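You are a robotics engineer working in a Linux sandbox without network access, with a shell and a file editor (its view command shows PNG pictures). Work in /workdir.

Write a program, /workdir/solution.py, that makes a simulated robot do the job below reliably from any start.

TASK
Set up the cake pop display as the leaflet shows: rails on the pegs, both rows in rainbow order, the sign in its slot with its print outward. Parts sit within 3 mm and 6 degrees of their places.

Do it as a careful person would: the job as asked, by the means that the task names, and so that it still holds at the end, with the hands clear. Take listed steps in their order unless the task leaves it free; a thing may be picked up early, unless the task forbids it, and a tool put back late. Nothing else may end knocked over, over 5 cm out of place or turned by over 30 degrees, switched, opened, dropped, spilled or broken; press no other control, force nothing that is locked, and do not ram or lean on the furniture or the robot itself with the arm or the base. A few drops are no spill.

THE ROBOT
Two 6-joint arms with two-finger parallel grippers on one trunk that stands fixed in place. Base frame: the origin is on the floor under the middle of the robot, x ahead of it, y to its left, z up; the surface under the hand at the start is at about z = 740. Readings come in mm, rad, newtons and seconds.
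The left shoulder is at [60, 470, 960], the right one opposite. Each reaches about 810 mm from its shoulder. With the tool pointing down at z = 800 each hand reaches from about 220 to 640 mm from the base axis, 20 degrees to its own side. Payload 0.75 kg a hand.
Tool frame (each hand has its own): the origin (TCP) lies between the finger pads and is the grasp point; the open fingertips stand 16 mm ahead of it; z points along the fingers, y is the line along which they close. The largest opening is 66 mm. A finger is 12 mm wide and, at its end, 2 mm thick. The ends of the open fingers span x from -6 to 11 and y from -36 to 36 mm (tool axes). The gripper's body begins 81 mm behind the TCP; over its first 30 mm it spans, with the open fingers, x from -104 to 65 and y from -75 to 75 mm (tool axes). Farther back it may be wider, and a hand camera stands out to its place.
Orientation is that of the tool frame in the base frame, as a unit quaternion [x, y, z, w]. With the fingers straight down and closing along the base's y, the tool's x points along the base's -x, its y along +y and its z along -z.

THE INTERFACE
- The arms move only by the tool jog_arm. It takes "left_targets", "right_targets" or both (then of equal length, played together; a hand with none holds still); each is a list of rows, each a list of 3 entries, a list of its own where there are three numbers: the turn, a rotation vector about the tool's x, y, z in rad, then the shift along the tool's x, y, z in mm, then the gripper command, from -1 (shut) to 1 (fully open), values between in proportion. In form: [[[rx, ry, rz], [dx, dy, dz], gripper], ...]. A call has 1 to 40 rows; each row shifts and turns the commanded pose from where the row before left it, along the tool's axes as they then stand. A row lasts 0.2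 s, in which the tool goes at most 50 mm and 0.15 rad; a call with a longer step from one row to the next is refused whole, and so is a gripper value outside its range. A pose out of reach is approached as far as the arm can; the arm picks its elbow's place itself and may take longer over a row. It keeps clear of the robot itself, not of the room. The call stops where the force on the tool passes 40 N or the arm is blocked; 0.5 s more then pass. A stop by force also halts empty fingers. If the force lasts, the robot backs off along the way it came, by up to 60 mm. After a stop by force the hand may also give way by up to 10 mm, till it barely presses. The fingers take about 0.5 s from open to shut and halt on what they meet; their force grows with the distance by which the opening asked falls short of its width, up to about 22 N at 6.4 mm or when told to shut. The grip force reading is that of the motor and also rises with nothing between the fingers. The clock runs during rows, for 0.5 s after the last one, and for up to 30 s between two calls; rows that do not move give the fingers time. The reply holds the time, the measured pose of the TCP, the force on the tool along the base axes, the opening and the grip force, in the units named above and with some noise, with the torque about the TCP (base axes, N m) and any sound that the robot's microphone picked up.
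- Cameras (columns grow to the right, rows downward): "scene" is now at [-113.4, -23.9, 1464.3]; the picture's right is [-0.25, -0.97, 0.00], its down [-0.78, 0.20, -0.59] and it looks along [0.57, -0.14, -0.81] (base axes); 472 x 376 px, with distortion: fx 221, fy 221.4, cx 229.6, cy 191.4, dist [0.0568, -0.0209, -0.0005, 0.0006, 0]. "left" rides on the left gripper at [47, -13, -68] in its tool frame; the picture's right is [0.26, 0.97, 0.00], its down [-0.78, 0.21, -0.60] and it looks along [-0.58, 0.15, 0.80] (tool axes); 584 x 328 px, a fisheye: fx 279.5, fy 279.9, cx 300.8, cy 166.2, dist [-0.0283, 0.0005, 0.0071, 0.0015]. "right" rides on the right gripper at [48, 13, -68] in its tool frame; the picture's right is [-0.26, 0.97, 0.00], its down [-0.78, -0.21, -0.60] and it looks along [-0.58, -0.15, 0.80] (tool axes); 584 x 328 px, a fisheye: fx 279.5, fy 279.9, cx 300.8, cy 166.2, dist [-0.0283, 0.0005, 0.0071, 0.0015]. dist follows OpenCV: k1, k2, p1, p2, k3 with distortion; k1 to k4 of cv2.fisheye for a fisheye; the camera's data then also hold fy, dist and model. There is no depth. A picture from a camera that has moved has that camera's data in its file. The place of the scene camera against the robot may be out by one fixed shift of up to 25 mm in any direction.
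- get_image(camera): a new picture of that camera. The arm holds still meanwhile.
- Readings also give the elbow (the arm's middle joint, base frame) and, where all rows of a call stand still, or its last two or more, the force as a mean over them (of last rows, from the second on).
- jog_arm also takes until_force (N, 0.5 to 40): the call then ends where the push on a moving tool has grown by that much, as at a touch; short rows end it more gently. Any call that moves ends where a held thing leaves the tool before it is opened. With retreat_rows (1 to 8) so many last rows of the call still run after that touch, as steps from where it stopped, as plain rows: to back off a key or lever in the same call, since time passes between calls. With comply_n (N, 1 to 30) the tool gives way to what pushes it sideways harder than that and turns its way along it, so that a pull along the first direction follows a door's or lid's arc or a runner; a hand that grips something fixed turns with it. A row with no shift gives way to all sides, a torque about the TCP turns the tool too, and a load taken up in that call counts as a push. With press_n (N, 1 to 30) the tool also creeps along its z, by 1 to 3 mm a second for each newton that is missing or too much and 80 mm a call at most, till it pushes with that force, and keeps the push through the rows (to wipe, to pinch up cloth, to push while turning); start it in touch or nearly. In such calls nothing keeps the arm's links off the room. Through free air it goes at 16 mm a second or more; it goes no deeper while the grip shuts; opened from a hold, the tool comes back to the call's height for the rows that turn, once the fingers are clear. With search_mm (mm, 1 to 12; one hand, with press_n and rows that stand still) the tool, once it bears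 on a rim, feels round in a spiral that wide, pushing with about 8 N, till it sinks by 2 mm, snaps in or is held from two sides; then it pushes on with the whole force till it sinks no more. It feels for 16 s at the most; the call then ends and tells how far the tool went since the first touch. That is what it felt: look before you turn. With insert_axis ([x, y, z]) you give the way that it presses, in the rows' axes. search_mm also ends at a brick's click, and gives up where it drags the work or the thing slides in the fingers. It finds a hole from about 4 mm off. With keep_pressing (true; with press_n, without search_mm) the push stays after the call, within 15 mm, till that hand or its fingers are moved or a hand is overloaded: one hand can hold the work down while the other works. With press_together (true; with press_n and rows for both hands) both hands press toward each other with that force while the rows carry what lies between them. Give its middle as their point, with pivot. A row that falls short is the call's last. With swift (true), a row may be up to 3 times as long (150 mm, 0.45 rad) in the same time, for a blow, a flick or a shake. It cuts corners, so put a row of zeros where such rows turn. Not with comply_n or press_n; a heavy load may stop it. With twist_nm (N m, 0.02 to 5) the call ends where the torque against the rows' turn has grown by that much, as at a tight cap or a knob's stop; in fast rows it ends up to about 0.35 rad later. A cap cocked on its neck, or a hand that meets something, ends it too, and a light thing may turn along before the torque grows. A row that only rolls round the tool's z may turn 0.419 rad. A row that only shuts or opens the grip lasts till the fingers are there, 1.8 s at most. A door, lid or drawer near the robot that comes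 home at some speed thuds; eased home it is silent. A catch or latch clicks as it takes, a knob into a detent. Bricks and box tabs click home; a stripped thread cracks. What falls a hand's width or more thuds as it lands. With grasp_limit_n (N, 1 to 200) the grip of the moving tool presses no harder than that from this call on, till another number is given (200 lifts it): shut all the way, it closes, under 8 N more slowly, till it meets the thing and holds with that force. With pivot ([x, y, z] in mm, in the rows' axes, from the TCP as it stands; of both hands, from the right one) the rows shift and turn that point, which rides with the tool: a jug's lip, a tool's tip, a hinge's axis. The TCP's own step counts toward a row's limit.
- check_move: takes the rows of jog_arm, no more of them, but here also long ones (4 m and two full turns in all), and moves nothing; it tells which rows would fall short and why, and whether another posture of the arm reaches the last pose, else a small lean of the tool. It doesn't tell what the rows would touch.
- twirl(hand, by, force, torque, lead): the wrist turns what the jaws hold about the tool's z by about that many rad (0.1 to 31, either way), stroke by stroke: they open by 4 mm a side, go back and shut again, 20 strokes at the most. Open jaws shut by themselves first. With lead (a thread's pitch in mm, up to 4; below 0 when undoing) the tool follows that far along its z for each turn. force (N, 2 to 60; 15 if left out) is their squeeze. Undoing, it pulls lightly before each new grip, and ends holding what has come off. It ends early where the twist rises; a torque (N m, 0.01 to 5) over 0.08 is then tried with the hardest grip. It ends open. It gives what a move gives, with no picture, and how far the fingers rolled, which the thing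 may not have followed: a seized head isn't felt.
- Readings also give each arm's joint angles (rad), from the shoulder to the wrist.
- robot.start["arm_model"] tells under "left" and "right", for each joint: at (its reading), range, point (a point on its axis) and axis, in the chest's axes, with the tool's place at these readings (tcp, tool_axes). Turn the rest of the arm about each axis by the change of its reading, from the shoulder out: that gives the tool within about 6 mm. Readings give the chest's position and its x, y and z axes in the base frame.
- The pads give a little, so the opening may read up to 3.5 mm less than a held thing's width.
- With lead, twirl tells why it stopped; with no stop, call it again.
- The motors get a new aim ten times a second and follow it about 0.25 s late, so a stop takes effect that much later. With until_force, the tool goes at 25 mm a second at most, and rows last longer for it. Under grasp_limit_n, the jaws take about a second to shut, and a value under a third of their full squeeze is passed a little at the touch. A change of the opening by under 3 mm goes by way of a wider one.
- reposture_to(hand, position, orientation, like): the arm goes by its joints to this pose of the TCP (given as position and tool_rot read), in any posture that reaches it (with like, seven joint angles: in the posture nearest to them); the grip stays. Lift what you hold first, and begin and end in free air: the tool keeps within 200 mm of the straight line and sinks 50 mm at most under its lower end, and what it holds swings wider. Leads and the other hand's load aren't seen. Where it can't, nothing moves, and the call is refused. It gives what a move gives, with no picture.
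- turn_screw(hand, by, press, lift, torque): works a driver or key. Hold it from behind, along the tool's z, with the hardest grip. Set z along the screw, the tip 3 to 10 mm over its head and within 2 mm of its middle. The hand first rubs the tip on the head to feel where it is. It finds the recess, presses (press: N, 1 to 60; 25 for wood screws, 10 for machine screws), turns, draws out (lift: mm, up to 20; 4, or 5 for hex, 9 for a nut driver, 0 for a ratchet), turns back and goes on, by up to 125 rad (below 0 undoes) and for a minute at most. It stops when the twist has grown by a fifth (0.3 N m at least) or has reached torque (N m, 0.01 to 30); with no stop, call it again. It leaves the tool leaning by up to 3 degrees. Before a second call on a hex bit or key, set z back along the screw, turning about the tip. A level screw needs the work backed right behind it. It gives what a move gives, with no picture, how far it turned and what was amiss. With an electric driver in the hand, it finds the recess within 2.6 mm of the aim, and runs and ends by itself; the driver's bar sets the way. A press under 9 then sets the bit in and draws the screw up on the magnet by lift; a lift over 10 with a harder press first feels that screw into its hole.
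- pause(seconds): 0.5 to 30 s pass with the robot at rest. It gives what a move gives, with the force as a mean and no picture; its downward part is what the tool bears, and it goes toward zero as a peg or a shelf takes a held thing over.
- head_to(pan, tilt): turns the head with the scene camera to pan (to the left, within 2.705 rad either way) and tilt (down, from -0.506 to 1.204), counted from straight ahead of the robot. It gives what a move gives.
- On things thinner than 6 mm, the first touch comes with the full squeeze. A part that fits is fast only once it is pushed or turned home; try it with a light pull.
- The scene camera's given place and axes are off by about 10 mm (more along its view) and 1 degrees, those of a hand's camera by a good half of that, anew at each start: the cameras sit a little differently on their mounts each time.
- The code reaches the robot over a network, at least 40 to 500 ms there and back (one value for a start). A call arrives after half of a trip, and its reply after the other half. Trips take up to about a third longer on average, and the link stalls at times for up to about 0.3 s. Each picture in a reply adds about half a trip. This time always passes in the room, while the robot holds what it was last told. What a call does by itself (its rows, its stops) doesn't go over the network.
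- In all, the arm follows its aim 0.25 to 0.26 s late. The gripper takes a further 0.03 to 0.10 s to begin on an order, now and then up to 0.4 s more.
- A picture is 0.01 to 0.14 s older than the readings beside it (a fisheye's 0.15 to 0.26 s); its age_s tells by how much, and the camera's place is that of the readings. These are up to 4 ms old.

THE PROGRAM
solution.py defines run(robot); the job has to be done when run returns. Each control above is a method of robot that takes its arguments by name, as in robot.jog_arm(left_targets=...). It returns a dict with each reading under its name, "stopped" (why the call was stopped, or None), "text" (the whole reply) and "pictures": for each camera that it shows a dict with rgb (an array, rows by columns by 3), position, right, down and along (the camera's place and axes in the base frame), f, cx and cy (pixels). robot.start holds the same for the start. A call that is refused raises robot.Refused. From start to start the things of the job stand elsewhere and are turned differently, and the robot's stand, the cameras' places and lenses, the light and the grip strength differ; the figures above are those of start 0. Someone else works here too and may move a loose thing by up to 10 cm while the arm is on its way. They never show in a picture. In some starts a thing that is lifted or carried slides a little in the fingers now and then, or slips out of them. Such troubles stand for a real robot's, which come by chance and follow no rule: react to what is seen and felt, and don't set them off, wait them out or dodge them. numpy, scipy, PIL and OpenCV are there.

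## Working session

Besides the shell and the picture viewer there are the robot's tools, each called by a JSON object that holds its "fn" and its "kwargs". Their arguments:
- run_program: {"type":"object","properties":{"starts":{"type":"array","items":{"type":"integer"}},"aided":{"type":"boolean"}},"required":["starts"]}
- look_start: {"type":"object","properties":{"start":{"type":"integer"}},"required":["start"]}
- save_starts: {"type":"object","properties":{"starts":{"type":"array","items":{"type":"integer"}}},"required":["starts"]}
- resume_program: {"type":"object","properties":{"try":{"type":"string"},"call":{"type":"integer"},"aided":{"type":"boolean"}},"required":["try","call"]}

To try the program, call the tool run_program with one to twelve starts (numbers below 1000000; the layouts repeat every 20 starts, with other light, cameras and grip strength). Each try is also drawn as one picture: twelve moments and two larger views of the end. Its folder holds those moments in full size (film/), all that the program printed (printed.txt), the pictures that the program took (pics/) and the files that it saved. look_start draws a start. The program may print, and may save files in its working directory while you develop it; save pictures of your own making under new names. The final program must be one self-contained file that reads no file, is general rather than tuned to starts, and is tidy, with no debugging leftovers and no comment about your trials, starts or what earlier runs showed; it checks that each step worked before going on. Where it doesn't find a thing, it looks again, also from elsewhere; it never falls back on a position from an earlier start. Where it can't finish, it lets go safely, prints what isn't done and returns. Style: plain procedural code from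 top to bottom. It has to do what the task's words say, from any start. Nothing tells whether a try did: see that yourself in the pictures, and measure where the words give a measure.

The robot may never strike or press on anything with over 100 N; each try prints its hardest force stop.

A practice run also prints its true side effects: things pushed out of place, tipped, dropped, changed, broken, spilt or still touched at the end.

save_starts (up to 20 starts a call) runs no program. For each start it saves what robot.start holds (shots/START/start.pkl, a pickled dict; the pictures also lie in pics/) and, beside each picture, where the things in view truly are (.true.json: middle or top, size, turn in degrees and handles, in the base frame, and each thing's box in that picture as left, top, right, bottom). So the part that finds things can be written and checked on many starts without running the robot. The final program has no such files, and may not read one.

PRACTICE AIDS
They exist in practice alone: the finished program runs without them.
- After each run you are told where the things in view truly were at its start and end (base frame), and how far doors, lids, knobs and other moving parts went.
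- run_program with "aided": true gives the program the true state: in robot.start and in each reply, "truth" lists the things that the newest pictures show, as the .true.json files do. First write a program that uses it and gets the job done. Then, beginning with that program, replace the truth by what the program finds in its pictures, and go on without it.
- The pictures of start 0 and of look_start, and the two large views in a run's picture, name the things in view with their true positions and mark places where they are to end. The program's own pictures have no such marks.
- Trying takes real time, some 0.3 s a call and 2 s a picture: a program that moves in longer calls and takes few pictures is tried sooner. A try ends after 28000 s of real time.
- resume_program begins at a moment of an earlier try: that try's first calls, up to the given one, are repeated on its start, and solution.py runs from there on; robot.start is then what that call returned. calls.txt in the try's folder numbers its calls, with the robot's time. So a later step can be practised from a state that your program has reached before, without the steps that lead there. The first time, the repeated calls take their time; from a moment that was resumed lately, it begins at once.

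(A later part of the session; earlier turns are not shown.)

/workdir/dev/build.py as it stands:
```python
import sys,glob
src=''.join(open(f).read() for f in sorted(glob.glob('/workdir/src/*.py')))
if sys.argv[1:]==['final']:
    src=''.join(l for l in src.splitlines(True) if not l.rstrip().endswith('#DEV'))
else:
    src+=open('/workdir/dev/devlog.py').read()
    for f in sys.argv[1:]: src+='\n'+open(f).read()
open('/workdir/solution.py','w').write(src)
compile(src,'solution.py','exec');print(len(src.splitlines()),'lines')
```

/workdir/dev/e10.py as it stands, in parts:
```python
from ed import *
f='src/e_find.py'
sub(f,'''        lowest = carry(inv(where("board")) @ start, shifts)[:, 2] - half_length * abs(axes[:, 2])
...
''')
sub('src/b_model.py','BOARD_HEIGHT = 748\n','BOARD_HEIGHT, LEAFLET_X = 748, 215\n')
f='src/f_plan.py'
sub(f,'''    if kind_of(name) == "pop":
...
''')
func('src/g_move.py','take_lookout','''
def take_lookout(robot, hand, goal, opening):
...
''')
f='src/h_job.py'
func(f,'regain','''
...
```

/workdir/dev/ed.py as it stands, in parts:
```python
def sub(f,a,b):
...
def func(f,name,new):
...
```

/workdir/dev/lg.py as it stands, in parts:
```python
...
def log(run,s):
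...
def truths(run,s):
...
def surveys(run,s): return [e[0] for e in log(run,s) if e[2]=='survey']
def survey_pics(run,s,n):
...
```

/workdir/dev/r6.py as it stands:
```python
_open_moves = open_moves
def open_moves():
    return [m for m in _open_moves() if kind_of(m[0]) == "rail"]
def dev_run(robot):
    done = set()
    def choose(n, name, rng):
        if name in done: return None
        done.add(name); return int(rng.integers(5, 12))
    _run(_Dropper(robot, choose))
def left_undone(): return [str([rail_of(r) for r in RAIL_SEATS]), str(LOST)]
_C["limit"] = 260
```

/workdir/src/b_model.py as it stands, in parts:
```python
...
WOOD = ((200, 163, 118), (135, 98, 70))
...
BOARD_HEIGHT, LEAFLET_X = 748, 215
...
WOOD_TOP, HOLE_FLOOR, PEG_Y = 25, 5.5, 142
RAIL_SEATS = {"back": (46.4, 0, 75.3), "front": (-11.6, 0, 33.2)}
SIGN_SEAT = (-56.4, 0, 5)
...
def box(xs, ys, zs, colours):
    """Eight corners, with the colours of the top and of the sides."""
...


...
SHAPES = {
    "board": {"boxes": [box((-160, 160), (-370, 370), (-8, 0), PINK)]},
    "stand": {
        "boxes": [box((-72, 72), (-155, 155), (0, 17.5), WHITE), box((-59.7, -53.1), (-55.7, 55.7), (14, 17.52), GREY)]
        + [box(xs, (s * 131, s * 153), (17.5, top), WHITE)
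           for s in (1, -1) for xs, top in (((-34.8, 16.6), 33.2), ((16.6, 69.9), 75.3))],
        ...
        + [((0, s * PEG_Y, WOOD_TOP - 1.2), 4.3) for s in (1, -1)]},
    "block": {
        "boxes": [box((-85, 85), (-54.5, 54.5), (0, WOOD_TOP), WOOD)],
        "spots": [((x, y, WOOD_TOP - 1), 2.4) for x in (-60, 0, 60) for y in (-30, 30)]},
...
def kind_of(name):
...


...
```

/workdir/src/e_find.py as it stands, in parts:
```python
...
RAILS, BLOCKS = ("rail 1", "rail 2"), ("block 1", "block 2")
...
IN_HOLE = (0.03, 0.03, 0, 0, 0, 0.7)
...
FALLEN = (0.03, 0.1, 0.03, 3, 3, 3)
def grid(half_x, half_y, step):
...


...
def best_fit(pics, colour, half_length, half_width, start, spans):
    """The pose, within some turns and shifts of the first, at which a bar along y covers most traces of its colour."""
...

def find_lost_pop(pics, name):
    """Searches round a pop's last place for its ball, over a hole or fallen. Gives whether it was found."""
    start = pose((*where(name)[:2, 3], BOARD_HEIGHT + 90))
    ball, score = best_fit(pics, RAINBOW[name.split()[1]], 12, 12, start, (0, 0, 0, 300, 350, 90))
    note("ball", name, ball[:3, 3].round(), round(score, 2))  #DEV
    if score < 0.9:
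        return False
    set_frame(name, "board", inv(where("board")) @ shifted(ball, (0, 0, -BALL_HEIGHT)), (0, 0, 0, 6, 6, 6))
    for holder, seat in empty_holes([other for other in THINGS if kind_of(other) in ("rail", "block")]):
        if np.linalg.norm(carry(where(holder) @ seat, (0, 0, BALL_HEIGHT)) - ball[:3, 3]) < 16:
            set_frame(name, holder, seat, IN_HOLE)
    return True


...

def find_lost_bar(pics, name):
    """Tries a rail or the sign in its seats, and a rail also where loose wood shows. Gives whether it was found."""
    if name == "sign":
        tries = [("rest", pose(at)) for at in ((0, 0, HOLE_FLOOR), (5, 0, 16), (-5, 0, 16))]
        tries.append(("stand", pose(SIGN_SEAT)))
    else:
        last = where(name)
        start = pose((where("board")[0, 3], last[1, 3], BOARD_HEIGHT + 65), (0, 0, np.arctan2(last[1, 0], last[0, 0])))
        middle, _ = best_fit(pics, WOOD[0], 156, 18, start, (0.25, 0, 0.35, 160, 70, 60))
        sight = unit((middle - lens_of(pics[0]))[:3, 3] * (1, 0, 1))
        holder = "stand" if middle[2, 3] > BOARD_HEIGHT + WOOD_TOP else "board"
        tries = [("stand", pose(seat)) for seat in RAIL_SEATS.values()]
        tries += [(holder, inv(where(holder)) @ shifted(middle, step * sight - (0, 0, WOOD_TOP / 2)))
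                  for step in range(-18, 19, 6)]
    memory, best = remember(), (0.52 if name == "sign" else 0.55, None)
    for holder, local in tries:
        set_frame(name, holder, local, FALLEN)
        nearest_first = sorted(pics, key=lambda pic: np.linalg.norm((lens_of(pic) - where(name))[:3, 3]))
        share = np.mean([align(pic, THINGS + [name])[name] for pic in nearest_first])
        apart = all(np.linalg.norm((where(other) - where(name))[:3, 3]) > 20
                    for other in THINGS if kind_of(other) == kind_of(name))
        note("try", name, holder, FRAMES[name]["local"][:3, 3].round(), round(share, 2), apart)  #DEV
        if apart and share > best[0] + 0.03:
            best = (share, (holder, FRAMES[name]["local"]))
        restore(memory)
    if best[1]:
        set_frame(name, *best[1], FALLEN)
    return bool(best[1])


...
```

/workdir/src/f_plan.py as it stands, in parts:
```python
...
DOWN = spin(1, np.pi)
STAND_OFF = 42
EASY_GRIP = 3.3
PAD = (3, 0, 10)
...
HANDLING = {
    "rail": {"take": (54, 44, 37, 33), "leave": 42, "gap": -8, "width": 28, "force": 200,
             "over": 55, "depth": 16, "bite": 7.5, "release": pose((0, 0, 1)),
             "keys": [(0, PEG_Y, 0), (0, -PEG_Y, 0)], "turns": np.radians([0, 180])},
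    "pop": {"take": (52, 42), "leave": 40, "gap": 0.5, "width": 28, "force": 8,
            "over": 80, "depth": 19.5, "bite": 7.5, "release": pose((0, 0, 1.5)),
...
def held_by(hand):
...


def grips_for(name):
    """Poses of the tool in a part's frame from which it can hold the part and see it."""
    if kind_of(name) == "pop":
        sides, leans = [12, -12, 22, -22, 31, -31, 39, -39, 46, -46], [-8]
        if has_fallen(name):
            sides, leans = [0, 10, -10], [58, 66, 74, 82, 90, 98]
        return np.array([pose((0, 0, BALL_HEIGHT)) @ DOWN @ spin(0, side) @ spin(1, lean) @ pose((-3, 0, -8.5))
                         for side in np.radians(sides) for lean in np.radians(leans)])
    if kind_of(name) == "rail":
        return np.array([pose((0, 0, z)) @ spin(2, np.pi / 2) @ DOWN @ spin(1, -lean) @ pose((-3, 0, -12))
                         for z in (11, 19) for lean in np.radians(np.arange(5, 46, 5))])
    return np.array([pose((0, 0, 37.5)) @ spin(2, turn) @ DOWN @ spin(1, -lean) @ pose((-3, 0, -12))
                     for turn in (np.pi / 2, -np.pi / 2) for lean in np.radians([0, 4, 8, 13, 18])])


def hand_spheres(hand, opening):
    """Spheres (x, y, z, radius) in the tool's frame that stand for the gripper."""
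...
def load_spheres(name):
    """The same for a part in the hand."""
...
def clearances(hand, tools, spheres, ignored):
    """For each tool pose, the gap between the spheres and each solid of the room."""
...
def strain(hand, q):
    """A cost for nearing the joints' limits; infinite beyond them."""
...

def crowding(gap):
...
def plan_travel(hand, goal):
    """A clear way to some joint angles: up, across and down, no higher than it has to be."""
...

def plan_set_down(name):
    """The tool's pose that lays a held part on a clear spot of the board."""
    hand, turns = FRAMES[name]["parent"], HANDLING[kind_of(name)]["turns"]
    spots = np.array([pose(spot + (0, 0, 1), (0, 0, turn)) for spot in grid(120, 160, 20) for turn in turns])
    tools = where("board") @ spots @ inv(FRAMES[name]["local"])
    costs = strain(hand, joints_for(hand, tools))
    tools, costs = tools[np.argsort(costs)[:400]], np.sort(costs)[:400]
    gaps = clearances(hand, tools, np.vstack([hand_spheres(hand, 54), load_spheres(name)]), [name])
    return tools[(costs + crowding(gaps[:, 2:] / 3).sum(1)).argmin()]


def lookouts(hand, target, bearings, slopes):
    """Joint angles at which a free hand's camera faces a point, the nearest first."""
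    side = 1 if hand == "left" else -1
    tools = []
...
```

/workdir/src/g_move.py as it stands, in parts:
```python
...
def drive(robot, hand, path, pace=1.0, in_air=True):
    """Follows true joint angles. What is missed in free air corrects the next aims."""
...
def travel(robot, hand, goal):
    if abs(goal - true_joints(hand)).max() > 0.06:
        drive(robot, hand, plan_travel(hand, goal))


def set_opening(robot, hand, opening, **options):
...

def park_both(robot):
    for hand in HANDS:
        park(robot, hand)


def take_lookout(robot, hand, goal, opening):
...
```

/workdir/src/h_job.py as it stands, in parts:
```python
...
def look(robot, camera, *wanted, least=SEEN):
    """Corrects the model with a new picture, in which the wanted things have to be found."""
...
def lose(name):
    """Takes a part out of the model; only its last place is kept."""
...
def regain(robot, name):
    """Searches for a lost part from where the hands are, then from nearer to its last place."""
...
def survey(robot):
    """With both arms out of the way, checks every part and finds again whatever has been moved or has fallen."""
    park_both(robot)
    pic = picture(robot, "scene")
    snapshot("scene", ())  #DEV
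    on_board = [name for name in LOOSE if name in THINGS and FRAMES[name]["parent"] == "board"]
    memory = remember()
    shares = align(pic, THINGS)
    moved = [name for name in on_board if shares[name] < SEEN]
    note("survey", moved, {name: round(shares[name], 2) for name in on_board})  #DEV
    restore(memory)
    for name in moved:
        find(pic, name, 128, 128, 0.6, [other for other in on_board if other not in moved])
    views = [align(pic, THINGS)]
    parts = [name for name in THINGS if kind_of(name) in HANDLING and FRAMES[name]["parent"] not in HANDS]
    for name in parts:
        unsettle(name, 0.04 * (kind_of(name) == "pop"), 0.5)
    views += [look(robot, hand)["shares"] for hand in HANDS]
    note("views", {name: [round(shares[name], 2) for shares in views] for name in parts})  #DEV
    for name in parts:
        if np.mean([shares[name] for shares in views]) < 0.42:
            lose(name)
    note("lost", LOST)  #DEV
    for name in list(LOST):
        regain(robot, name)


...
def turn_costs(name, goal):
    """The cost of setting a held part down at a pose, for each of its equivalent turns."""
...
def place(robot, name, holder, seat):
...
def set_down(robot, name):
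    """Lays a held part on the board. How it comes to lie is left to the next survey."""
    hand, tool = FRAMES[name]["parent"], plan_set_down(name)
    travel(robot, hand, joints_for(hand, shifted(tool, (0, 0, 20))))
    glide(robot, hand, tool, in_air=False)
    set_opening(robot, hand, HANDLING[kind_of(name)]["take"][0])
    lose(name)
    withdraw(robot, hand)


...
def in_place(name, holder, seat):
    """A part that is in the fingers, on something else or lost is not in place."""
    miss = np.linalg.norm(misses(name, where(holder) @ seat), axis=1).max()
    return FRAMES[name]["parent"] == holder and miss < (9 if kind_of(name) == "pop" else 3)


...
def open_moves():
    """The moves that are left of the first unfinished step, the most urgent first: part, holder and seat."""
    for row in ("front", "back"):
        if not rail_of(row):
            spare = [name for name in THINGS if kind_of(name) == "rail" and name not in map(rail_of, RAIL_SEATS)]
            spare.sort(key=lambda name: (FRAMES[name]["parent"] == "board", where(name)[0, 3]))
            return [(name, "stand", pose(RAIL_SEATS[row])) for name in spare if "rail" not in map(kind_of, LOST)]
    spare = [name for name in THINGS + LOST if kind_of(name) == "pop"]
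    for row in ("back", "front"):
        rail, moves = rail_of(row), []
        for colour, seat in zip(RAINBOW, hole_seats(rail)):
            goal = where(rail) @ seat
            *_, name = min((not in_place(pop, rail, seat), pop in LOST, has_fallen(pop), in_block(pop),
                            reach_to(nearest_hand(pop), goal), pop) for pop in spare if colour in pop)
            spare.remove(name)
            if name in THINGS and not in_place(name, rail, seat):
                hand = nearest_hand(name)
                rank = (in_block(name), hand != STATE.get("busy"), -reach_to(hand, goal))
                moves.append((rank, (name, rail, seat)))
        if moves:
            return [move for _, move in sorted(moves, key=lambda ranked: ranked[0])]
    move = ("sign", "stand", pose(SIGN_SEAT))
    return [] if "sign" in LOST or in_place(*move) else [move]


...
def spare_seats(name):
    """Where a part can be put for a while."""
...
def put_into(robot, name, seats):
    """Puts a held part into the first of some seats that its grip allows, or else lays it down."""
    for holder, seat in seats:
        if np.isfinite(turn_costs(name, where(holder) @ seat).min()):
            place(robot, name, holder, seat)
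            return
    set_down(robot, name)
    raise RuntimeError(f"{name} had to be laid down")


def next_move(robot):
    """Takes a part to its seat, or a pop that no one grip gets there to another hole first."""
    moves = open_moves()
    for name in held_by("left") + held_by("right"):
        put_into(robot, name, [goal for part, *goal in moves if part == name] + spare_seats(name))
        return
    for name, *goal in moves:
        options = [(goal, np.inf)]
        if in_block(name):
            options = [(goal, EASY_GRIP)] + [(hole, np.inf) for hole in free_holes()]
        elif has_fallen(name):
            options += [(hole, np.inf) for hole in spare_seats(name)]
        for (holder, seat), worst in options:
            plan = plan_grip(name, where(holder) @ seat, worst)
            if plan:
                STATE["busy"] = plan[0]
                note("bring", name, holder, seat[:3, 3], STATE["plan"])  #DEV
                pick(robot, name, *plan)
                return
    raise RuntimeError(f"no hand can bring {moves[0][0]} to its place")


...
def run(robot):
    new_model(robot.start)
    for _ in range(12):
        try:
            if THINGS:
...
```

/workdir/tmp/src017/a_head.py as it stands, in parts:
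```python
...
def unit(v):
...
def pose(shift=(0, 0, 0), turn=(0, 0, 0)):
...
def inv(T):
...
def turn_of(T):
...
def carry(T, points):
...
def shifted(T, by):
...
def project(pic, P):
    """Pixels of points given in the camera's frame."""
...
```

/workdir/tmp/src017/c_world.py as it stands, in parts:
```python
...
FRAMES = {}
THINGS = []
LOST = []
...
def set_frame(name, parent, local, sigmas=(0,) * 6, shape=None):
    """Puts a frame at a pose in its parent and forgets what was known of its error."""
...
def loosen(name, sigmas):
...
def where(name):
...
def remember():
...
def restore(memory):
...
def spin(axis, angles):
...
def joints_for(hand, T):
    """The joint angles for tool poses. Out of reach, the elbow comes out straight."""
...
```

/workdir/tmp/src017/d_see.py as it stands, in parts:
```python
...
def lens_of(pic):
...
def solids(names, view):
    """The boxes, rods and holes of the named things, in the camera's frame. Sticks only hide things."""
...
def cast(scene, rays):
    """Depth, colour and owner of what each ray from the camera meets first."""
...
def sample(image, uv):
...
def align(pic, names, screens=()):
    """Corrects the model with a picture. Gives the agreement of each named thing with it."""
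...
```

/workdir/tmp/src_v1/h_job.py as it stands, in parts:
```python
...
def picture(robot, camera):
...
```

View /workdir/tmp/m.png

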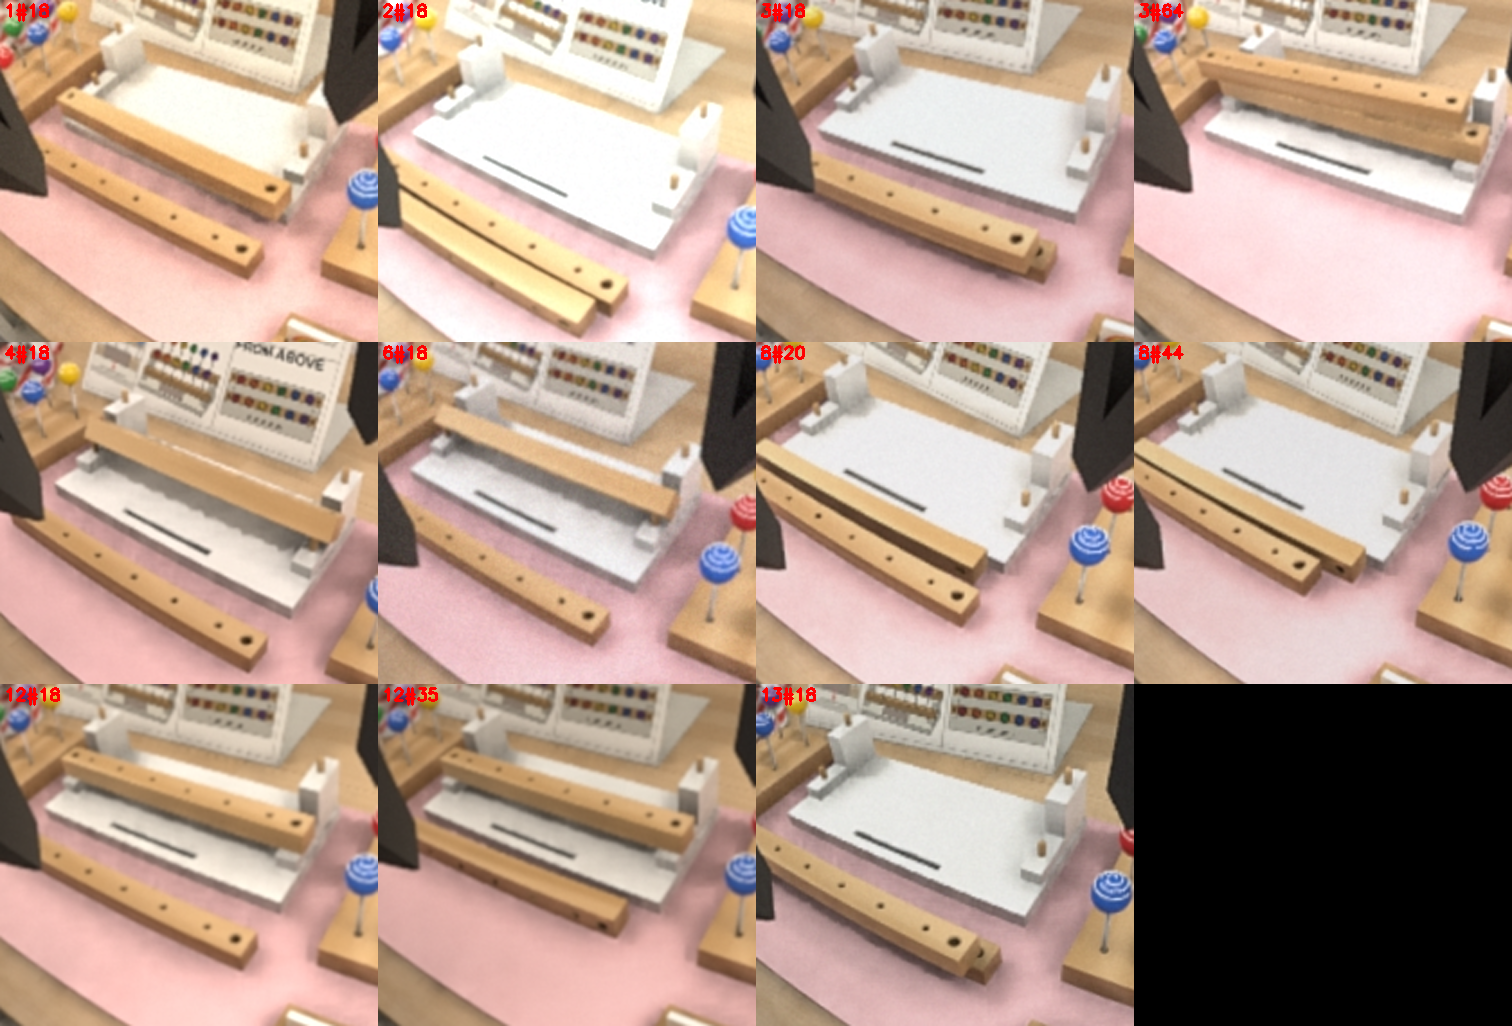

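```bash
cd /workdir/dev; cat > e11.py <<'E'
from ed import *
sub('src/b_model.py','''    "block": {
''','''    "rolled rail": {"boxes": [box((-13.2, 13.2), (-154.8, 154.8), (0, 26.4), WOOD)]},
    "block": {
''')
f='src/e_find.py'
sub(f,'''def find_lost_pop(''','''def has_rolled(name):
    return kind_of(name) == "rail" and "spots" not in FRAMES[name]["shape"]


def find_lost_pop(''')
func(f,'find_lost_bar','''
def settled(T):
    """A rail's pose, raised or lowered till the rail lies on what is under it."""
    eye = T[:3, 3] + (0, 0, 3000)
    rays = unit(carry(T, grid(8, 150, 4)) - eye)
    return shifted(T, (0, 0, 3000 + (cast(solids(THINGS, pose(eye)), rays)[0] * rays[:, 2]).max()))


def rail_guesses(pics, name):
    """How a lost rail may lie: in a seat, on the other rail or where loose wood shows, holes up or rolled."""
    last = where(name)
    start = pose((where("board")[0, 3], last[1, 3], BOARD_HEIGHT + 65), (0, 0, np.arctan2(last[1, 0], last[0, 0])))
    middle, _ = best_fit(pics, WOOD[0], 156, 18, start, (0.25, 0, 0.35, 160, 70, 60))
    note("middle", middle[:3, 3].round(), turn_of(middle).round(2))  #DEV
    level = pose(middle[:3, 3], (0, 0, np.arctan2(middle[1, 0], middle[0, 0])))
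    flat = [level @ pose((x, 0, 0)) for x in range(-16, 17, 8)]
    flat += [where(other) @ pose((x, y, 0)) for other in RAILS if other in THINGS for x in (-8, 8) for y in (-15, 15)]
    poses = [(settled(T), shape) for shape in ("rail", "rolled rail") for T in flat]
    if middle[2, 3] > BOARD_HEIGHT + 20:
        sight = unit((middle - lens_of(pics[0]))[:3, 3] * (1, 0, 1))
        poses += [(shifted(middle, step * sight) @ spin(1, roll) @ pose((0, 0, -13)), "rolled rail" if roll else "rail")
                  for roll in (0, 0.55, -0.55) for step in range(-16, 17, 8)]
    guesses = [("stand", pose(seat), "rail") for seat in RAIL_SEATS.values()]
    for T, shape in poses:
        holder = "stand" if T[2, 3] > BOARD_HEIGHT + 10 else "board"
        guesses.append((holder, inv(where(holder)) @ T, shape))
    return guesses


def hole_contrast(pics, name):
    """How much darker a rail's top is at the six places of its holes than between them."""
    holes = np.array([centre for centre, _ in SHAPES["rail"]["spots"][:6]])
    contrast = 0
    for pic in pics:
        T, around = inv(lens_of(pic)) @ where(name), holes[:, None] + grid(5, 14, 1)
        at, before, after = (sample(pic["soft"][..., 0], project(pic, carry(T, around + (0, y, 0)))) for y in (0, -9, 9))
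        contrast = contrast + np.clip(1 - at / (np.minimum(before, after) + 1), -0.1, 0.3).mean(0).max() / len(pics)
    return contrast


def find_lost_bar(pics, name):
    """Tries the ways in which a rail or the sign may lie. Gives whether one of them fits the pictures."""
    if name == "sign":
        guesses = [("rest", pose(at), name) for at in ((0, 0, HOLE_FLOOR), (5, 0, 16), (-5, 0, 16))]
        guesses.append(("stand", pose(SIGN_SEAT), name))
    else:
        guesses = rail_guesses(pics, name)
    names = [other for other in THINGS if kind_of(other) != "pop"] + [name]
    memory, best = remember(), (0.52, None)
    for holder, local, shape in guesses:
        set_frame(name, holder, local, FALLEN, SHAPES[shape])
        loosen(name, (0, 0, 0, 0, 9 * (name != "sign"), 0))
        nearest_first = sorted(pics, key=lambda pic: np.linalg.norm((lens_of(pic) - where(name))[:3, 3]))
        shares = [align(pic, names)[name] for pic in nearest_first]
        share = np.mean(shares)
        apart = all(np.linalg.norm((inv(where(other)) @ where(name))[[0, 2], 3]) > 20
                    for other in THINGS if kind_of(other) == kind_of(name))
        note("try", name, holder, carry(where(name), (0, 0, 13)).round(), np.round(shares, 2), apart, shape, hole_contrast(pics, name), turn_of(where(name)).round(2))  #DEV
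        if apart and share > best[0] + 0.03:
            best = (share, (holder, FRAMES[name]["local"], FALLEN, SHAPES[shape]))
        restore(memory)
    if best[1]:
        set_frame(name, *best[1])
    return bool(best[1])
''')
E
python e11.py; cat > t_bar.py <<'E'
exec(open('lg.py').read())
N=[]
def note(*a): N.append(a)
cases=[(18,s) for s in (0,1,2,3,4,6,8,11,12,13)][int(sys.argv[1])::2]
for r,s in cases:
    L=log(r,s);T=dict(truths(r,s))
    for e in L:
        if e[2]=='drop' and 'rail' in e[3]:
            n=[x for x in surveys(r,s) if x>e[0]][0]
            pics=survey_pics(r,s,n);N.clear();t0=time.time()
            o=[x for x in RAILS if x!=e[3]][0]
            rs=sorted([(t['centre'],t['yaw'],t.get('tilt',0)) for t in T[n] if 'rail' in t['name']],key=lambda t:-np.linalg.norm(t[0]-carry(where(o),(0,0,12))))
            ok=find_lost_bar(pics,e[3])
            print(s,n,rs[0],'mid',N[0][1:],ok,has_rolled(e[3]),(carry(where(e[3]),(0,0,13))-rs[0][0]).round(),round(time.time()-t0))
            for shape in ('rail','rolled rail'):
                for x in sorted([x for x in N if x[0]=='try' and x[5] and x[6]==shape],key=lambda x:-x[4].mean())[:2]: print('      ',shape[:4],x[3]-rs[0][0],x[4],round(x[4].mean(),2),'holes',round(float(x[7]),3),x[8])
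E
(python t_bar.py 0 > ../tmp/o0 & python t_bar.py 1 > ../tmp/o1; wait; cat ../tmp/o0 ../tmp/o1)
```

```text
0 18 ([458.0, -43.0, 794.0], -88.0, 0) mid (array([454., -43., 803.]), array([-0.04, -0.  , -0.01])) True False [ 1. -1.  3.] 20
       rail [ 3. -1.  1.] [0.69 0.7  0.69] 0.69 holes 0.124 [-0.01 -0.01  0.02]
       rail [ 1. -1.  3.] [0.69 0.68 0.68] 0.68 holes 0.122 [-0.01  0.01  0.02]
       roll [ 3. -1.  0.] [0.66 0.68 0.7 ] 0.68 holes 0.122 [-0.01 -0.05  0.02]
       roll [ 2. -1.  2.] [0.66 0.68 0.7 ] 0.68 holes 0.122 [-0.01 -0.08  0.02]
0 68 ([535.0, -49.0, 836.0], -88.0, 0) mid (array([540., -48., 837.]), array([-0.  , -0.  ,  0.04])) True False [ 5. -1.  1.] 11
       rail [ 5. -1.  1.] [0.65 0.68 0.81] 0.71 holes 0.101 [ 0.   -0.04  0.03]
       rail [ 5. -1.  1.] [0.65 0.68 0.81] 0.71 holes 0.101 [ 0.   -0.04  0.03]
       roll [ 7. -2.  0.] [0.55 0.76 0.74] 0.68 holes 0.1 [ 0.   -0.15  0.03]
       roll [2. 0. 4.] [0.35 0.81 0.74] 0.63 holes 0.099 [ 0.   -0.16  0.03]
2 18 ([336.0, -29.0, 762.0], -89.0, 90) mid (array([340., -30., 757.]), array([-0.01, -0.  ,  0.03])) True True [ 1. -1. -0.] 7
       rail [ 1. -1.  0.] [0.3  0.43 0.62] 0.45 holes 0.005 [0.   0.05 0.03]
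       rail [ 2. -1.  0.] [0.3  0.43 0.59] 0.44 holes 0.005 [0.   0.02 0.03]
       roll [ 1. -1.  0.] [0.83 0.84 0.86] 0.84 holes 0.005 [0.   0.   0.03]
       roll [ 2. -1. -2.] [0.83 0.84 0.86] 0.84 holes 0.005 [ 0.01 -0.02  0.03]
4 18 ([492.0, -56.0, 807.0], -88.0, 32) mid (array([501., -57., 800.]), array([-0.05, -0.  , -0.  ])) True True [ 12.   2. -13.] 10
       rail [-4. -1. -4.] [0.26 0.2  0.7 ] 0.39 holes 0.006 [-0.04 -0.28  0.01]
       rail [  2.   1. -10.] [0.21 0.26 0.66] 0.38 holes 0.006 [-0.05 -0.27  0.01]
       roll [ 12.   2. -13.] [0.56 0.56 0.81] 0.64 holes 0.005 [-0.05 -0.65  0.02]
       roll [-130.   -6.  -28.] [0.86 0.42 0.47] 0.58 holes 0.079 [-0.   -0.07  0.04]
8 20 ([402.0, -20.0, 762.0], -88.0, 90) mid (array([403., -24., 763.]), array([-0.03, -0.  ,  0.  ])) True True [ 0. -4. -1.] 9
       rail [-1. -4.  2.] [0.46 0.46 0.85] 0.59 holes 0.004 [-0.    0.14  0.03]
       rail [ 0. -3.  0.] [0.46 0.46 0.83] 0.58 holes 0.004 [0.   0.12 0.03]
       roll [ 0. -4. -1.] [0.79 0.83 0.83] 0.82 holes 0.005 [0.   0.06 0.03]
       roll [-1. -4.  1.] [0.79 0.71 0.83] 0.78 holes 0.005 [-0.    0.08  0.02]
8 44 ([370.0, 7.0, 761.0], -88.0, 0) mid (array([366.,   1., 769.]), array([-0.02, -0.  ,  0.01])) True False [-0. -5.  1.] 10
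       rail [ 0. -5.  0.] [0.88 0.9  0.88] 0.89 holes 0.179 [-0.   -0.01  0.02]
       rail [ 1. -5. -1.] [0.88 0.9  0.88] 0.89 holes 0.18 [-0.   -0.02  0.02]
       roll [ 0. -5. -1.] [0.68 0.84 0.86] 0.79 holes 0.179 [-0.   -0.05  0.02]
       roll [ 0. -4.  0.] [0.78 0.63 0.86] 0.76 holes 0.18 [-0.   -0.05  0.02]
12 18 ([477.0, -31.0, 795.0], -90.0, 0) mid (array([470., -28., 802.]), array([-0.01,  0.  , -0.01])) True False [ 1.  2. -1.] 10
       rail [ 2.  2. -2.] [0.7  0.74 0.72] 0.72 holes 0.128 [-0.   -0.02 -0.01]
       rail [ 1.  2. -1.] [0.73 0.74 0.65] 0.71 holes 0.129 [-0.   -0.01 -0.  ]
       roll [2. 2. 0.] [0.44 0.7  0.69] 0.61 holes 0.127 [-0.01 -0.2  -0.01]
       roll [ 6.  3. -4.] [0.67 0.33 0.69] 0.56 holes 0.123 [-0.   -0.21 -0.01]
12 35 ([385.0, -8.0, 762.0], -88.0, 90) mid (array([385.,  -5., 767.]), array([-0.06, -0.  ,  0.01])) True True [1. 2. 1.] 6
       rail [1. 2. 2.] [0.43 0.43 0.85] 0.57 holes 0.003 [-0.    0.06  0.02]
       rail [3. 2. 0.] [0.43 0.38 0.85] 0.55 holes 0.003 [-0.01  0.03  0.02]
       roll [1. 2. 1.] [0.86 0.86 0.85] 0.86 holes 0.003 [-0.    0.01  0.03]
       roll [2. 2. 0.] [0.86 0.74 0.85] 0.82 holes 0.003 [-0.   -0.    0.03]
1 18 ([429.0, -26.0, 779.0], -93.0, 180) mid (array([420., -20., 784.]), array([ 0.  , -0.  , -0.07])) True False [-3.  2. -1.] 12
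       rail [-3.  2. -1.] [0.77 0.75 0.91] 0.81 holes 0.006 [-0.   -0.03 -0.06]
       rail [-3.  2. -1.] [0.72 0.69 0.9 ] 0.77 holes 0.006 [-0.   -0.02 -0.06]
       roll [-4.  2.  0.] [0.68 0.83 0.88] 0.8 holes 0.006 [-0.   -0.07 -0.06]
       roll [-3.  2. -2.] [0.77 0.74 0.88] 0.8 holes 0.006 [-0.   -0.09 -0.06]
3 18 ([356.0, -48.0, 785.0], -87.0, 0) mid (array([365., -43., 770.]), array([0.12, 0.  , 0.11])) True False [-0.  3. -0.] 12
       rail [0. 3. 0.] [0.94 0.71 0.85] 0.83 holes 0.128 [ 0.01 -0.02  0.06]
       rail [-1.  2.  0.] [0.9  0.71 0.85] 0.82 holes 0.131 [ 0.   -0.03  0.05]
       roll [ 0.  2. -1.] [0.8  0.58 0.79] 0.72 holes 0.127 [ 0.01 -0.1   0.06]
       roll [ 0.  2. -1.] [0.71 0.67 0.79] 0.72 holes 0.131 [-0.   -0.1   0.05]
3 64 ([482.0, -31.0, 819.0], -85.0, 0) mid (array([486., -26., 817.]), array([-0.  , -0.  ,  0.09])) True False [-1.  1.  2.] 11
       rail [2. 2. 0.] [0.84 0.77 0.62] 0.74 holes 0.129 [ 0.   -0.02  0.1 ]
       rail [-1.  1.  2.] [0.75 0.84 0.62] 0.74 holes 0.13 [-0.01 -0.01  0.09]
       roll [-1.  1.  1.] [0.77 0.8  0.63] 0.73 holes 0.13 [-0.   -0.02  0.09]
       roll [-4.  0.  2.] [0.8  0.78 0.6 ] 0.73 holes 0.12 [-0.02  0.03  0.07]
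6 18 ([495.0, -34.0, 801.0], -91.0, 55) mid (array([508., -39., 785.]), array([-0.01,  0.  , -0.02])) True True [ 1. -3. -5.] 9
       rail [ 1. -2. -5.] [0.48 0.39 0.56] 0.48 holes 0.006 [-0.   -0.26 -0.02]
       rail [-133.   -9.  -19.] [0.66 0.33 0.43] 0.47 holes 0.041 [ 0.01 -0.04 -0.01]
       roll [ 1. -3. -5.] [0.68 0.67 0.63] 0.66 holes 0.007 [-0.01 -0.3  -0.02]
       roll [ 3. -2. -3.] [0.66 0.59 0.7 ] 0.65 holes 0.007 [-0.01 -0.48 -0.02]
11 18 ([321.0, -43.0, 760.0], -88.0, 0) mid (array([324., -41., 756.]), array([-0.  ,  0.  ,  0.02])) True False [-1.  0.  1.] 8
       rail [-1.  0.  1.] [0.9  0.92 0.91] 0.91 holes 0.186 [ 0.   -0.01  0.02]
       rail [0. 0. 1.] [0.9  0.92 0.91] 0.91 holes 0.187 [ 0.   -0.02  0.02]
       roll [0. 0. 0.] [0.84 0.86 0.87] 0.86 holes 0.186 [-0.   -0.05  0.02]
       roll [-1.  0.  1.] [0.84 0.84 0.88] 0.85 holes 0.186 [-0.   -0.04  0.02]
11 62 ([535.0, -48.0, 836.0], -89.0, 0) mid (array([538., -51., 829.]), array([-0.03,  0.  ,  0.  ])) True False [ 1. -3.  1.] 14
       rail [ 1. -3.  1.] [0.84 0.76 0.81] 0.8 holes 0.104 [-0.   -0.02  0.  ]
       rail [ 1. -3.  1.] [0.83 0.69 0.81] 0.78 holes 0.103 [-0.   -0.07  0.  ]
       roll [ 1. -3.  1.] [0.55 0.83 0.78] 0.72 holes 0.104 [-0.   -0.11  0.  ]
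       roll [ 1. -3.  2.] [0.55 0.76 0.74] 0.68 holes 0.103 [-0.01 -0.17 -0.  ]
13 18 ([351.0, -19.0, 786.0], -90.0, 0) mid (array([351., -23., 788.]), array([-0.05,  0.  , -0.05])) True False [ 3. -2. -1.] 10
       rail [ 2. -2. -1.] [0.86 0.73 0.82] 0.8 holes 0.174 [-0.01 -0.08 -0.01]
       rail [ 1. -2.  0.] [0.73 0.73 0.7 ] 0.72 holes 0.174 [-0.   -0.03 -0.01]
       roll [ 3. -2. -2.] [0.64 0.63 0.85] 0.71 holes 0.174 [-0.01 -0.12 -0.01]
       roll [ 2. -2. -1.] [0.65 0.58 0.85] 0.69 holes 0.173 [-0.   -0.1  -0.01]
```

```bash
cd /workdir/dev; cat > e12.py <<'E'
from ed import *
f='src/e_find.py'
func(f,'rail_guesses','''
def rail_guesses(pics, name):
    """How a lost rail may lie: in a seat, on the other rail, or flat or aslant where loose wood shows."""
    last = where(name)
    start = pose((where("board")[0, 3], last[1, 3], BOARD_HEIGHT + 65), (0, 0, np.arctan2(last[1, 0], last[0, 0])))
    middle, _ = best_fit(pics, WOOD[0], 156, 18, start, (0.25, 0, 0.35, 160, 70, 60))
    note("middle", middle[:3, 3].round(), turn_of(middle).round(2))  #DEV
    level = pose(middle[:3, 3], (0, 0, np.arctan2(middle[1, 0], middle[0, 0])))
    poses = [(where("stand") @ pose(seat), "rail") for seat in RAIL_SEATS.values()]
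    poses += [(settled(where(other) @ pose((x, y, 0))), "rail")
              for other in RAILS if other in THINGS for x in (-8, 8) for y in (-15, 15)]
    poses += [(settled(level @ pose((x, 0, 0))), "rolled rail") for x in range(-16, 17, 8)]
    if middle[2, 3] > BOARD_HEIGHT + 20:
        sight = unit((middle - lens_of(pics[0]))[:3, 3] * (1, 0, 1))
        poses += [(shifted(middle, step * sight) @ spin(1, roll) @ pose((0, 0, -13)), "rolled rail")
                  for roll in (0, -0.5, -1) for step in range(-16, 17, 8)]
    holders = ["stand" if T[2, 3] > BOARD_HEIGHT + 10 else "board" for T, _ in poses]
    return [(holder, inv(where(holder)) @ T, shape) for holder, (T, shape) in zip(holders, poses)]
''')
func(f,'hole_contrast','''
def holes_show(pics, name):
    """Whether a rail's top is darker at the six places of its holes than between them."""
    places = np.array([centre for centre, _ in SHAPES["rail"]["spots"][:6]])[:, None] + grid(5, 14, 1)
    contrasts = []
    for pic in pics:
        T, red = inv(lens_of(pic)) @ where(name), pic["soft"][..., 0] + 1
        at, before, after = (sample(red, project(pic, carry(T, places + (0, y, 0)))) for y in (0, -9, 9))
        contrasts.append(np.clip(1 - at / np.minimum(before, after), -0.1, 0.3).mean(0).max())
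    note("holes", np.round(contrasts, 3))  #DEV
    return np.mean(contrasts) > 0.04
''')
func(f,'find_lost_bar','''
def find_lost_bar(pics, name):
    """Tries the ways in which a rail or the sign may lie. Gives whether one of them fits the pictures."""
    if name == "sign":
        guesses = [("rest", pose(at), name) for at in ((0, 0, HOLE_FLOOR), (5, 0, 16), (-5, 0, 16))]
        guesses.append(("stand", pose(SIGN_SEAT), name))
    else:
        guesses = rail_guesses(pics, name)
    memory, best = remember(), (0.52, None)
    for holder, local, shape in guesses:
        set_frame(name, holder, local, FALLEN, SHAPES[shape])
        loosen(name, (0, 0, 0, 0, 9 * (name in RAILS), 0))
        nearest_first = sorted(pics, key=lambda pic: np.linalg.norm((lens_of(pic) - where(name))[:3, 3]))
        share = np.mean([align(pic, THINGS + [name])[name] for pic in nearest_first])
        apart = all(np.linalg.norm((carry(inv(where(other)) @ where(name), (0, 0, 13)) - (0, 0, 13))[::2]) > 20
                    for other in THINGS if kind_of(other) == kind_of(name))
        note("try", name, holder, carry(where(name), (0, 0, 13)).round(), np.round(share, 2), apart, shape, turn_of(where(name)).round(2))  #DEV
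        if apart and share > best[0] + 0.03:
            best = (share, (holder, FRAMES[name]["local"]))
        restore(memory)
    if best[1]:
        set_frame(name, *best[1], FALLEN)
        if name in RAILS:
            FRAMES[name]["shape"] = SHAPES["rail" if holes_show(pics, name) else "rolled rail"]
    return bool(best[1])
''')
sub(f,'''    return kind_of(name) == "rail" and "spots" not in''','''    return name in RAILS and "spots" not in''')
f='src/f_plan.py'
sub(f,'''for z in (11, 19) for lean in''','''for z in (11, 19)[has_rolled(name):] for lean in''')
sub(f,'''"gap": -8, "width": 28,''','''"gap": -8, "width": 27,''')
sub(f,'''STAND_OFF = 42
''','''TIPPED = pose((0, 0, 1), (0, -0.93, 0)) @ pose((13.2, 0, 0))
STAND_OFF = 42
''')
func(f,'plan_set_down','''
def plan_set_down(name):
    """The tool's pose that lays a held part on a clear spot of the board; a rolled rail is tipped to its next face."""
    hand, turns = FRAMES[name]["parent"], HANDLING[kind_of(name)]["turns"]
    spots = np.array([pose(spot + (0, 0, 1), (0, 0, turn)) @ tilt for spot in grid(120, 160, 20) for turn in turns
                      for tilt in [np.eye(4)] + [TIPPED] * has_rolled(name)])
    tools = where("board") @ spots @ inv(FRAMES[name]["local"])
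    costs = strain(hand, joints_for(hand, tools)) + 20 * spots[:, 2, 2]
    tools, costs = tools[np.argsort(costs)[:900]], np.sort(costs)[:900]
    of_hand, of_part = (clearances(hand, tools, spheres, [name])
                        for spheres in (hand_spheres(hand, 38), load_spheres(name)))
    gaps = np.minimum(of_hand, of_part)[:, 2:]
    return tools[(costs + crowding(gaps / 3).sum(1) + 100 * (np.minimum(of_hand.min(1), gaps.min(1)) < 1)).argmin()]
''')
sub('src/g_move.py','''        drive(robot, hand, plan_travel(hand, goal))''','''        drive(robot, hand, plan_travel(hand, goal), 0.55 if held_by(hand) else 1.0)''')
f='src/h_job.py'
sub(f,'''    park_both(robot)
    pic = picture(robot, "scene")
''','''    park_both(robot)
    for name in list(LOST):
        regain(robot, name)
    pic = picture(robot, "scene")
''')
sub(f,'''    for name in parts:
        if np.mean([shares[name] for shares in views]) < 0.42:
            lose(name)
    note("lost", LOST)  #DEV
    for name in list(LOST):
        regain(robot, name)
''','''    gone = [name for name in parts if np.mean([shares[name] for shares in views]) < 0.42]
    for name in gone:
        lose(name)
    note("lost", LOST)  #DEV
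    for name in gone:
        regain(robot, name)
''')
sub(f,'''    if kind_of(name) == "pop":
        loosen(name, IN_HOLE)
    look(''','''    if kind_of(name) == "pop":
        loosen(name, IN_HOLE)
    elif has_rolled(name):
        loosen(name, FALLEN)
    look(''')
sub(f,'''    set_opening(robot, hand, HANDLING[kind_of(name)]["take"][0])
    lose(name)''','''    set_opening(robot, hand, HANDLING[kind_of(name)]["width"] + 9)
    note("set down", where(name)[:3, 3].round(), turn_of(where(name)).round(2))  #DEV
    lose(name)''')
sub(f,'''    """A part that is in the fingers, on something else or lost is not in place."""''','''    """A part that is in the fingers, on something else, rolled over or lost is not in place."""''')
sub(f,'''    return FRAMES[name]["parent"] == holder and miss <''','''    return FRAMES[name]["parent"] == holder and not has_rolled(name) and miss <''')
sub(f,'''(FRAMES[name]["parent"] == "board", where(name)[0, 3]))''','''(FRAMES[name]["parent"] == "board", has_rolled(name), where(name)[0, 3]))''')
sub(f,'''        if np.isfinite(turn_costs(name, where(holder) @ seat).min()):
            place(''','''        if not has_rolled(name) and np.isfinite(turn_costs(name, where(holder) @ seat).min()):
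            place(''')
sub(f,'''            options += [(hole, np.inf) for hole in spare_seats(name)]
''','''            options += [(hole, np.inf) for hole in spare_seats(name)]
        elif name in RAILS:
            options = options * (not has_rolled(name)) + [((name, np.eye(4)), np.inf)]
''')
sub(f,'for _ in range(12):\n        try:','for _ in range(16):\n        try:')
E
python e12.py; sed -i '/for shape in/,$d' t_bar.py; echo "            print('     ',turn_of(where(e[3])),FRAMES[e[3]]['parent'],N[-1][1],sorted([float(x[4]) for x in N if x[0]=='try' and x[5]])[-3:])" >> t_bar.py
(python t_bar.py 0 > ../tmp/o0 & python t_bar.py 1 > ../tmp/o1; wait; cat ../tmp/o0 ../tmp/o1 | sed 's/mid.*\])) //'); python - <<'E'
exec(open('lg.py').read())
for s in range(72,80):
    print([e[3] for e in log(15,s) if e[2]=='gap'])
E
```

```text
0 18 ([458.0, -43.0, 794.0], -88.0, 0) True False [ 3. -1.  0.] 11
      [-0.01 -0.05  0.02] stand [0.07 0.09 0.19] [0.68, 0.68, 0.69]
0 68 ([535.0, -49.0, 836.0], -88.0, 0) True False [ 6. -1.  1.] 12
      [ 0.   -0.04  0.03] stand [0.09 0.08 0.13] [0.7, 0.71, 0.73]
2 18 ([336.0, -29.0, 762.0], -89.0, 90) True True [ 1. -1. -0.] 7
      [0.   0.   0.03] board [-0.   -0.01  0.  ] [0.8, 0.84, 0.84]
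4 18 ([492.0, -56.0, 807.0], -88.0, 32) True True [ 15.   2. -11.] 11
      [-0.04 -0.88  0.01] stand [-0. -0.  0.] [0.61, 0.61, 0.66]
8 20 ([402.0, -20.0, 762.0], -88.0, 90) True True [ 0. -4. -1.] 8
      [0.   0.06 0.03] board [ 0. -0.  0.] [0.61, 0.78, 0.82]
8 44 ([370.0, 7.0, 761.0], -88.0, 0) True False [ 0. -4. -1.] 11
      [-0.   -0.05  0.02] board [0.09 0.22 0.21] [0.73, 0.76, 0.79]
12 18 ([477.0, -31.0, 795.0], -90.0, 0) True False [ 1.  2. -1.] 10
      [-0.   -0.01 -0.  ] stand [0.04 0.2  0.14] [0.7, 0.71, 0.72]
12 35 ([385.0, -8.0, 762.0], -88.0, 90) True True [1. 2. 1.] 7
      [-0.    0.01  0.03] board [-0. -0. -0.] [0.8, 0.81, 0.85]
1 18 ([429.0, -26.0, 779.0], -93.0, 180) True True [-4.  2. -0.] 12
      [-0.   -0.07 -0.06] stand [ 0. -0.  0.] [0.77, 0.8, 0.83]
3 18 ([356.0, -48.0, 785.0], -87.0, 0) True False [-1.  2.  0.] 12
      [ 0.   -0.03  0.05] stand [0.12 0.08 0.17] [0.63, 0.73, 0.82]
3 64 ([482.0, -31.0, 819.0], -85.0, 0) True False [-1.  1.  1.] 9
      [-0.   -0.02  0.09] stand [0.08 0.12 0.18] [0.71, 0.72, 0.73]
6 18 ([495.0, -34.0, 801.0], -91.0, 55) True True [ 4. -3. -0.] 11
      [-0.01 -0.82 -0.02] stand [-0.  0.  0.] [0.66, 0.66, 0.73]
11 18 ([321.0, -43.0, 760.0], -88.0, 0) True False [-1.  0.  1.] 9
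      [-0.   -0.04  0.02] board [0.08 0.22 0.24] [0.86, 0.86, 0.86]
11 62 ([535.0, -48.0, 836.0], -89.0, 0) True False [ 1. -3.  1.] 11
      [-0.   -0.02  0.  ] stand [0.05 0.09 0.16] [0.72, 0.74, 0.8]
13 18 ([351.0, -19.0, 786.0], -90.0, 0) True False [ 1. -2. -0.] 12
      [ 0.   -0.02 -0.01] stand [0.09 0.19 0.23] [0.69, 0.71, 0.72]
[27.7, 27.7, 27.7, 28.4, 27.7, 28.6, 28.3, 27.7, 28.2, 27.8, 28.3, 27.8, 28.3, 28.1, 27.9, 5.0]
[27.6, 27.6, 28.2, 28.2, 27.6, 28.5, 27.9, 27.6, 27.6, 28.2, 28.2, 27.9, 28.2, 28.2, 28.2, 4.8]
[27.4, 27.6, 27.6, 28.4, 27.8, 28.6, 28.4, 27.6, 27.6, 27.6, 28.2, 27.8, 28.8, 28.0, 27.8, 4.8]
[27.4, 27.7, 28.1, 28.4, 27.4, 28.7, 28.1, 27.7, 27.4, 27.7, 28.1, 27.7, 28.4, 28.4, 27.7, 5.0]
[27.4, 27.6, 27.6, 27.8, 28.1, 27.9, 28.6, 28.3, 27.8, 27.9, 28.3, 28.5, 27.8, 28.3, 28.1, 28.3, 5.0]
[27.3, 27.6, 27.6, 28.1, 27.6, 28.6, 28.4, 28.1, 27.9, 27.7, 28.3, 27.9, 28.6, 28.6, 28.4, 4.8]
[27.5, 27.7, 28.3, 28.1, 27.7, 28.4, 28.3, 27.5, 27.4, 28.1, 28.4, 27.9, 28.4, 28.4, 28.3, 5.0]
[27.3, 27.5, 28.1, 28.4, 27.5, 28.6, 28.4, 27.8, 28.1, 28.4, 28.6, 27.8, 28.4, 28.4, 27.8, 4.9]
```

```bash
cd /workdir/dev; sed -i 's/rng.integers(5, 12)/rng.integers(6, 14)/; s/= 260/= 420/' r6.py; cat >> r6.py <<'E'
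import builtins as _b
def print(*a):
    if "practice drop" not in str(a): _b.print(*a)
E
python build.py drop.py r6.py
```

```text
1924 lines
```

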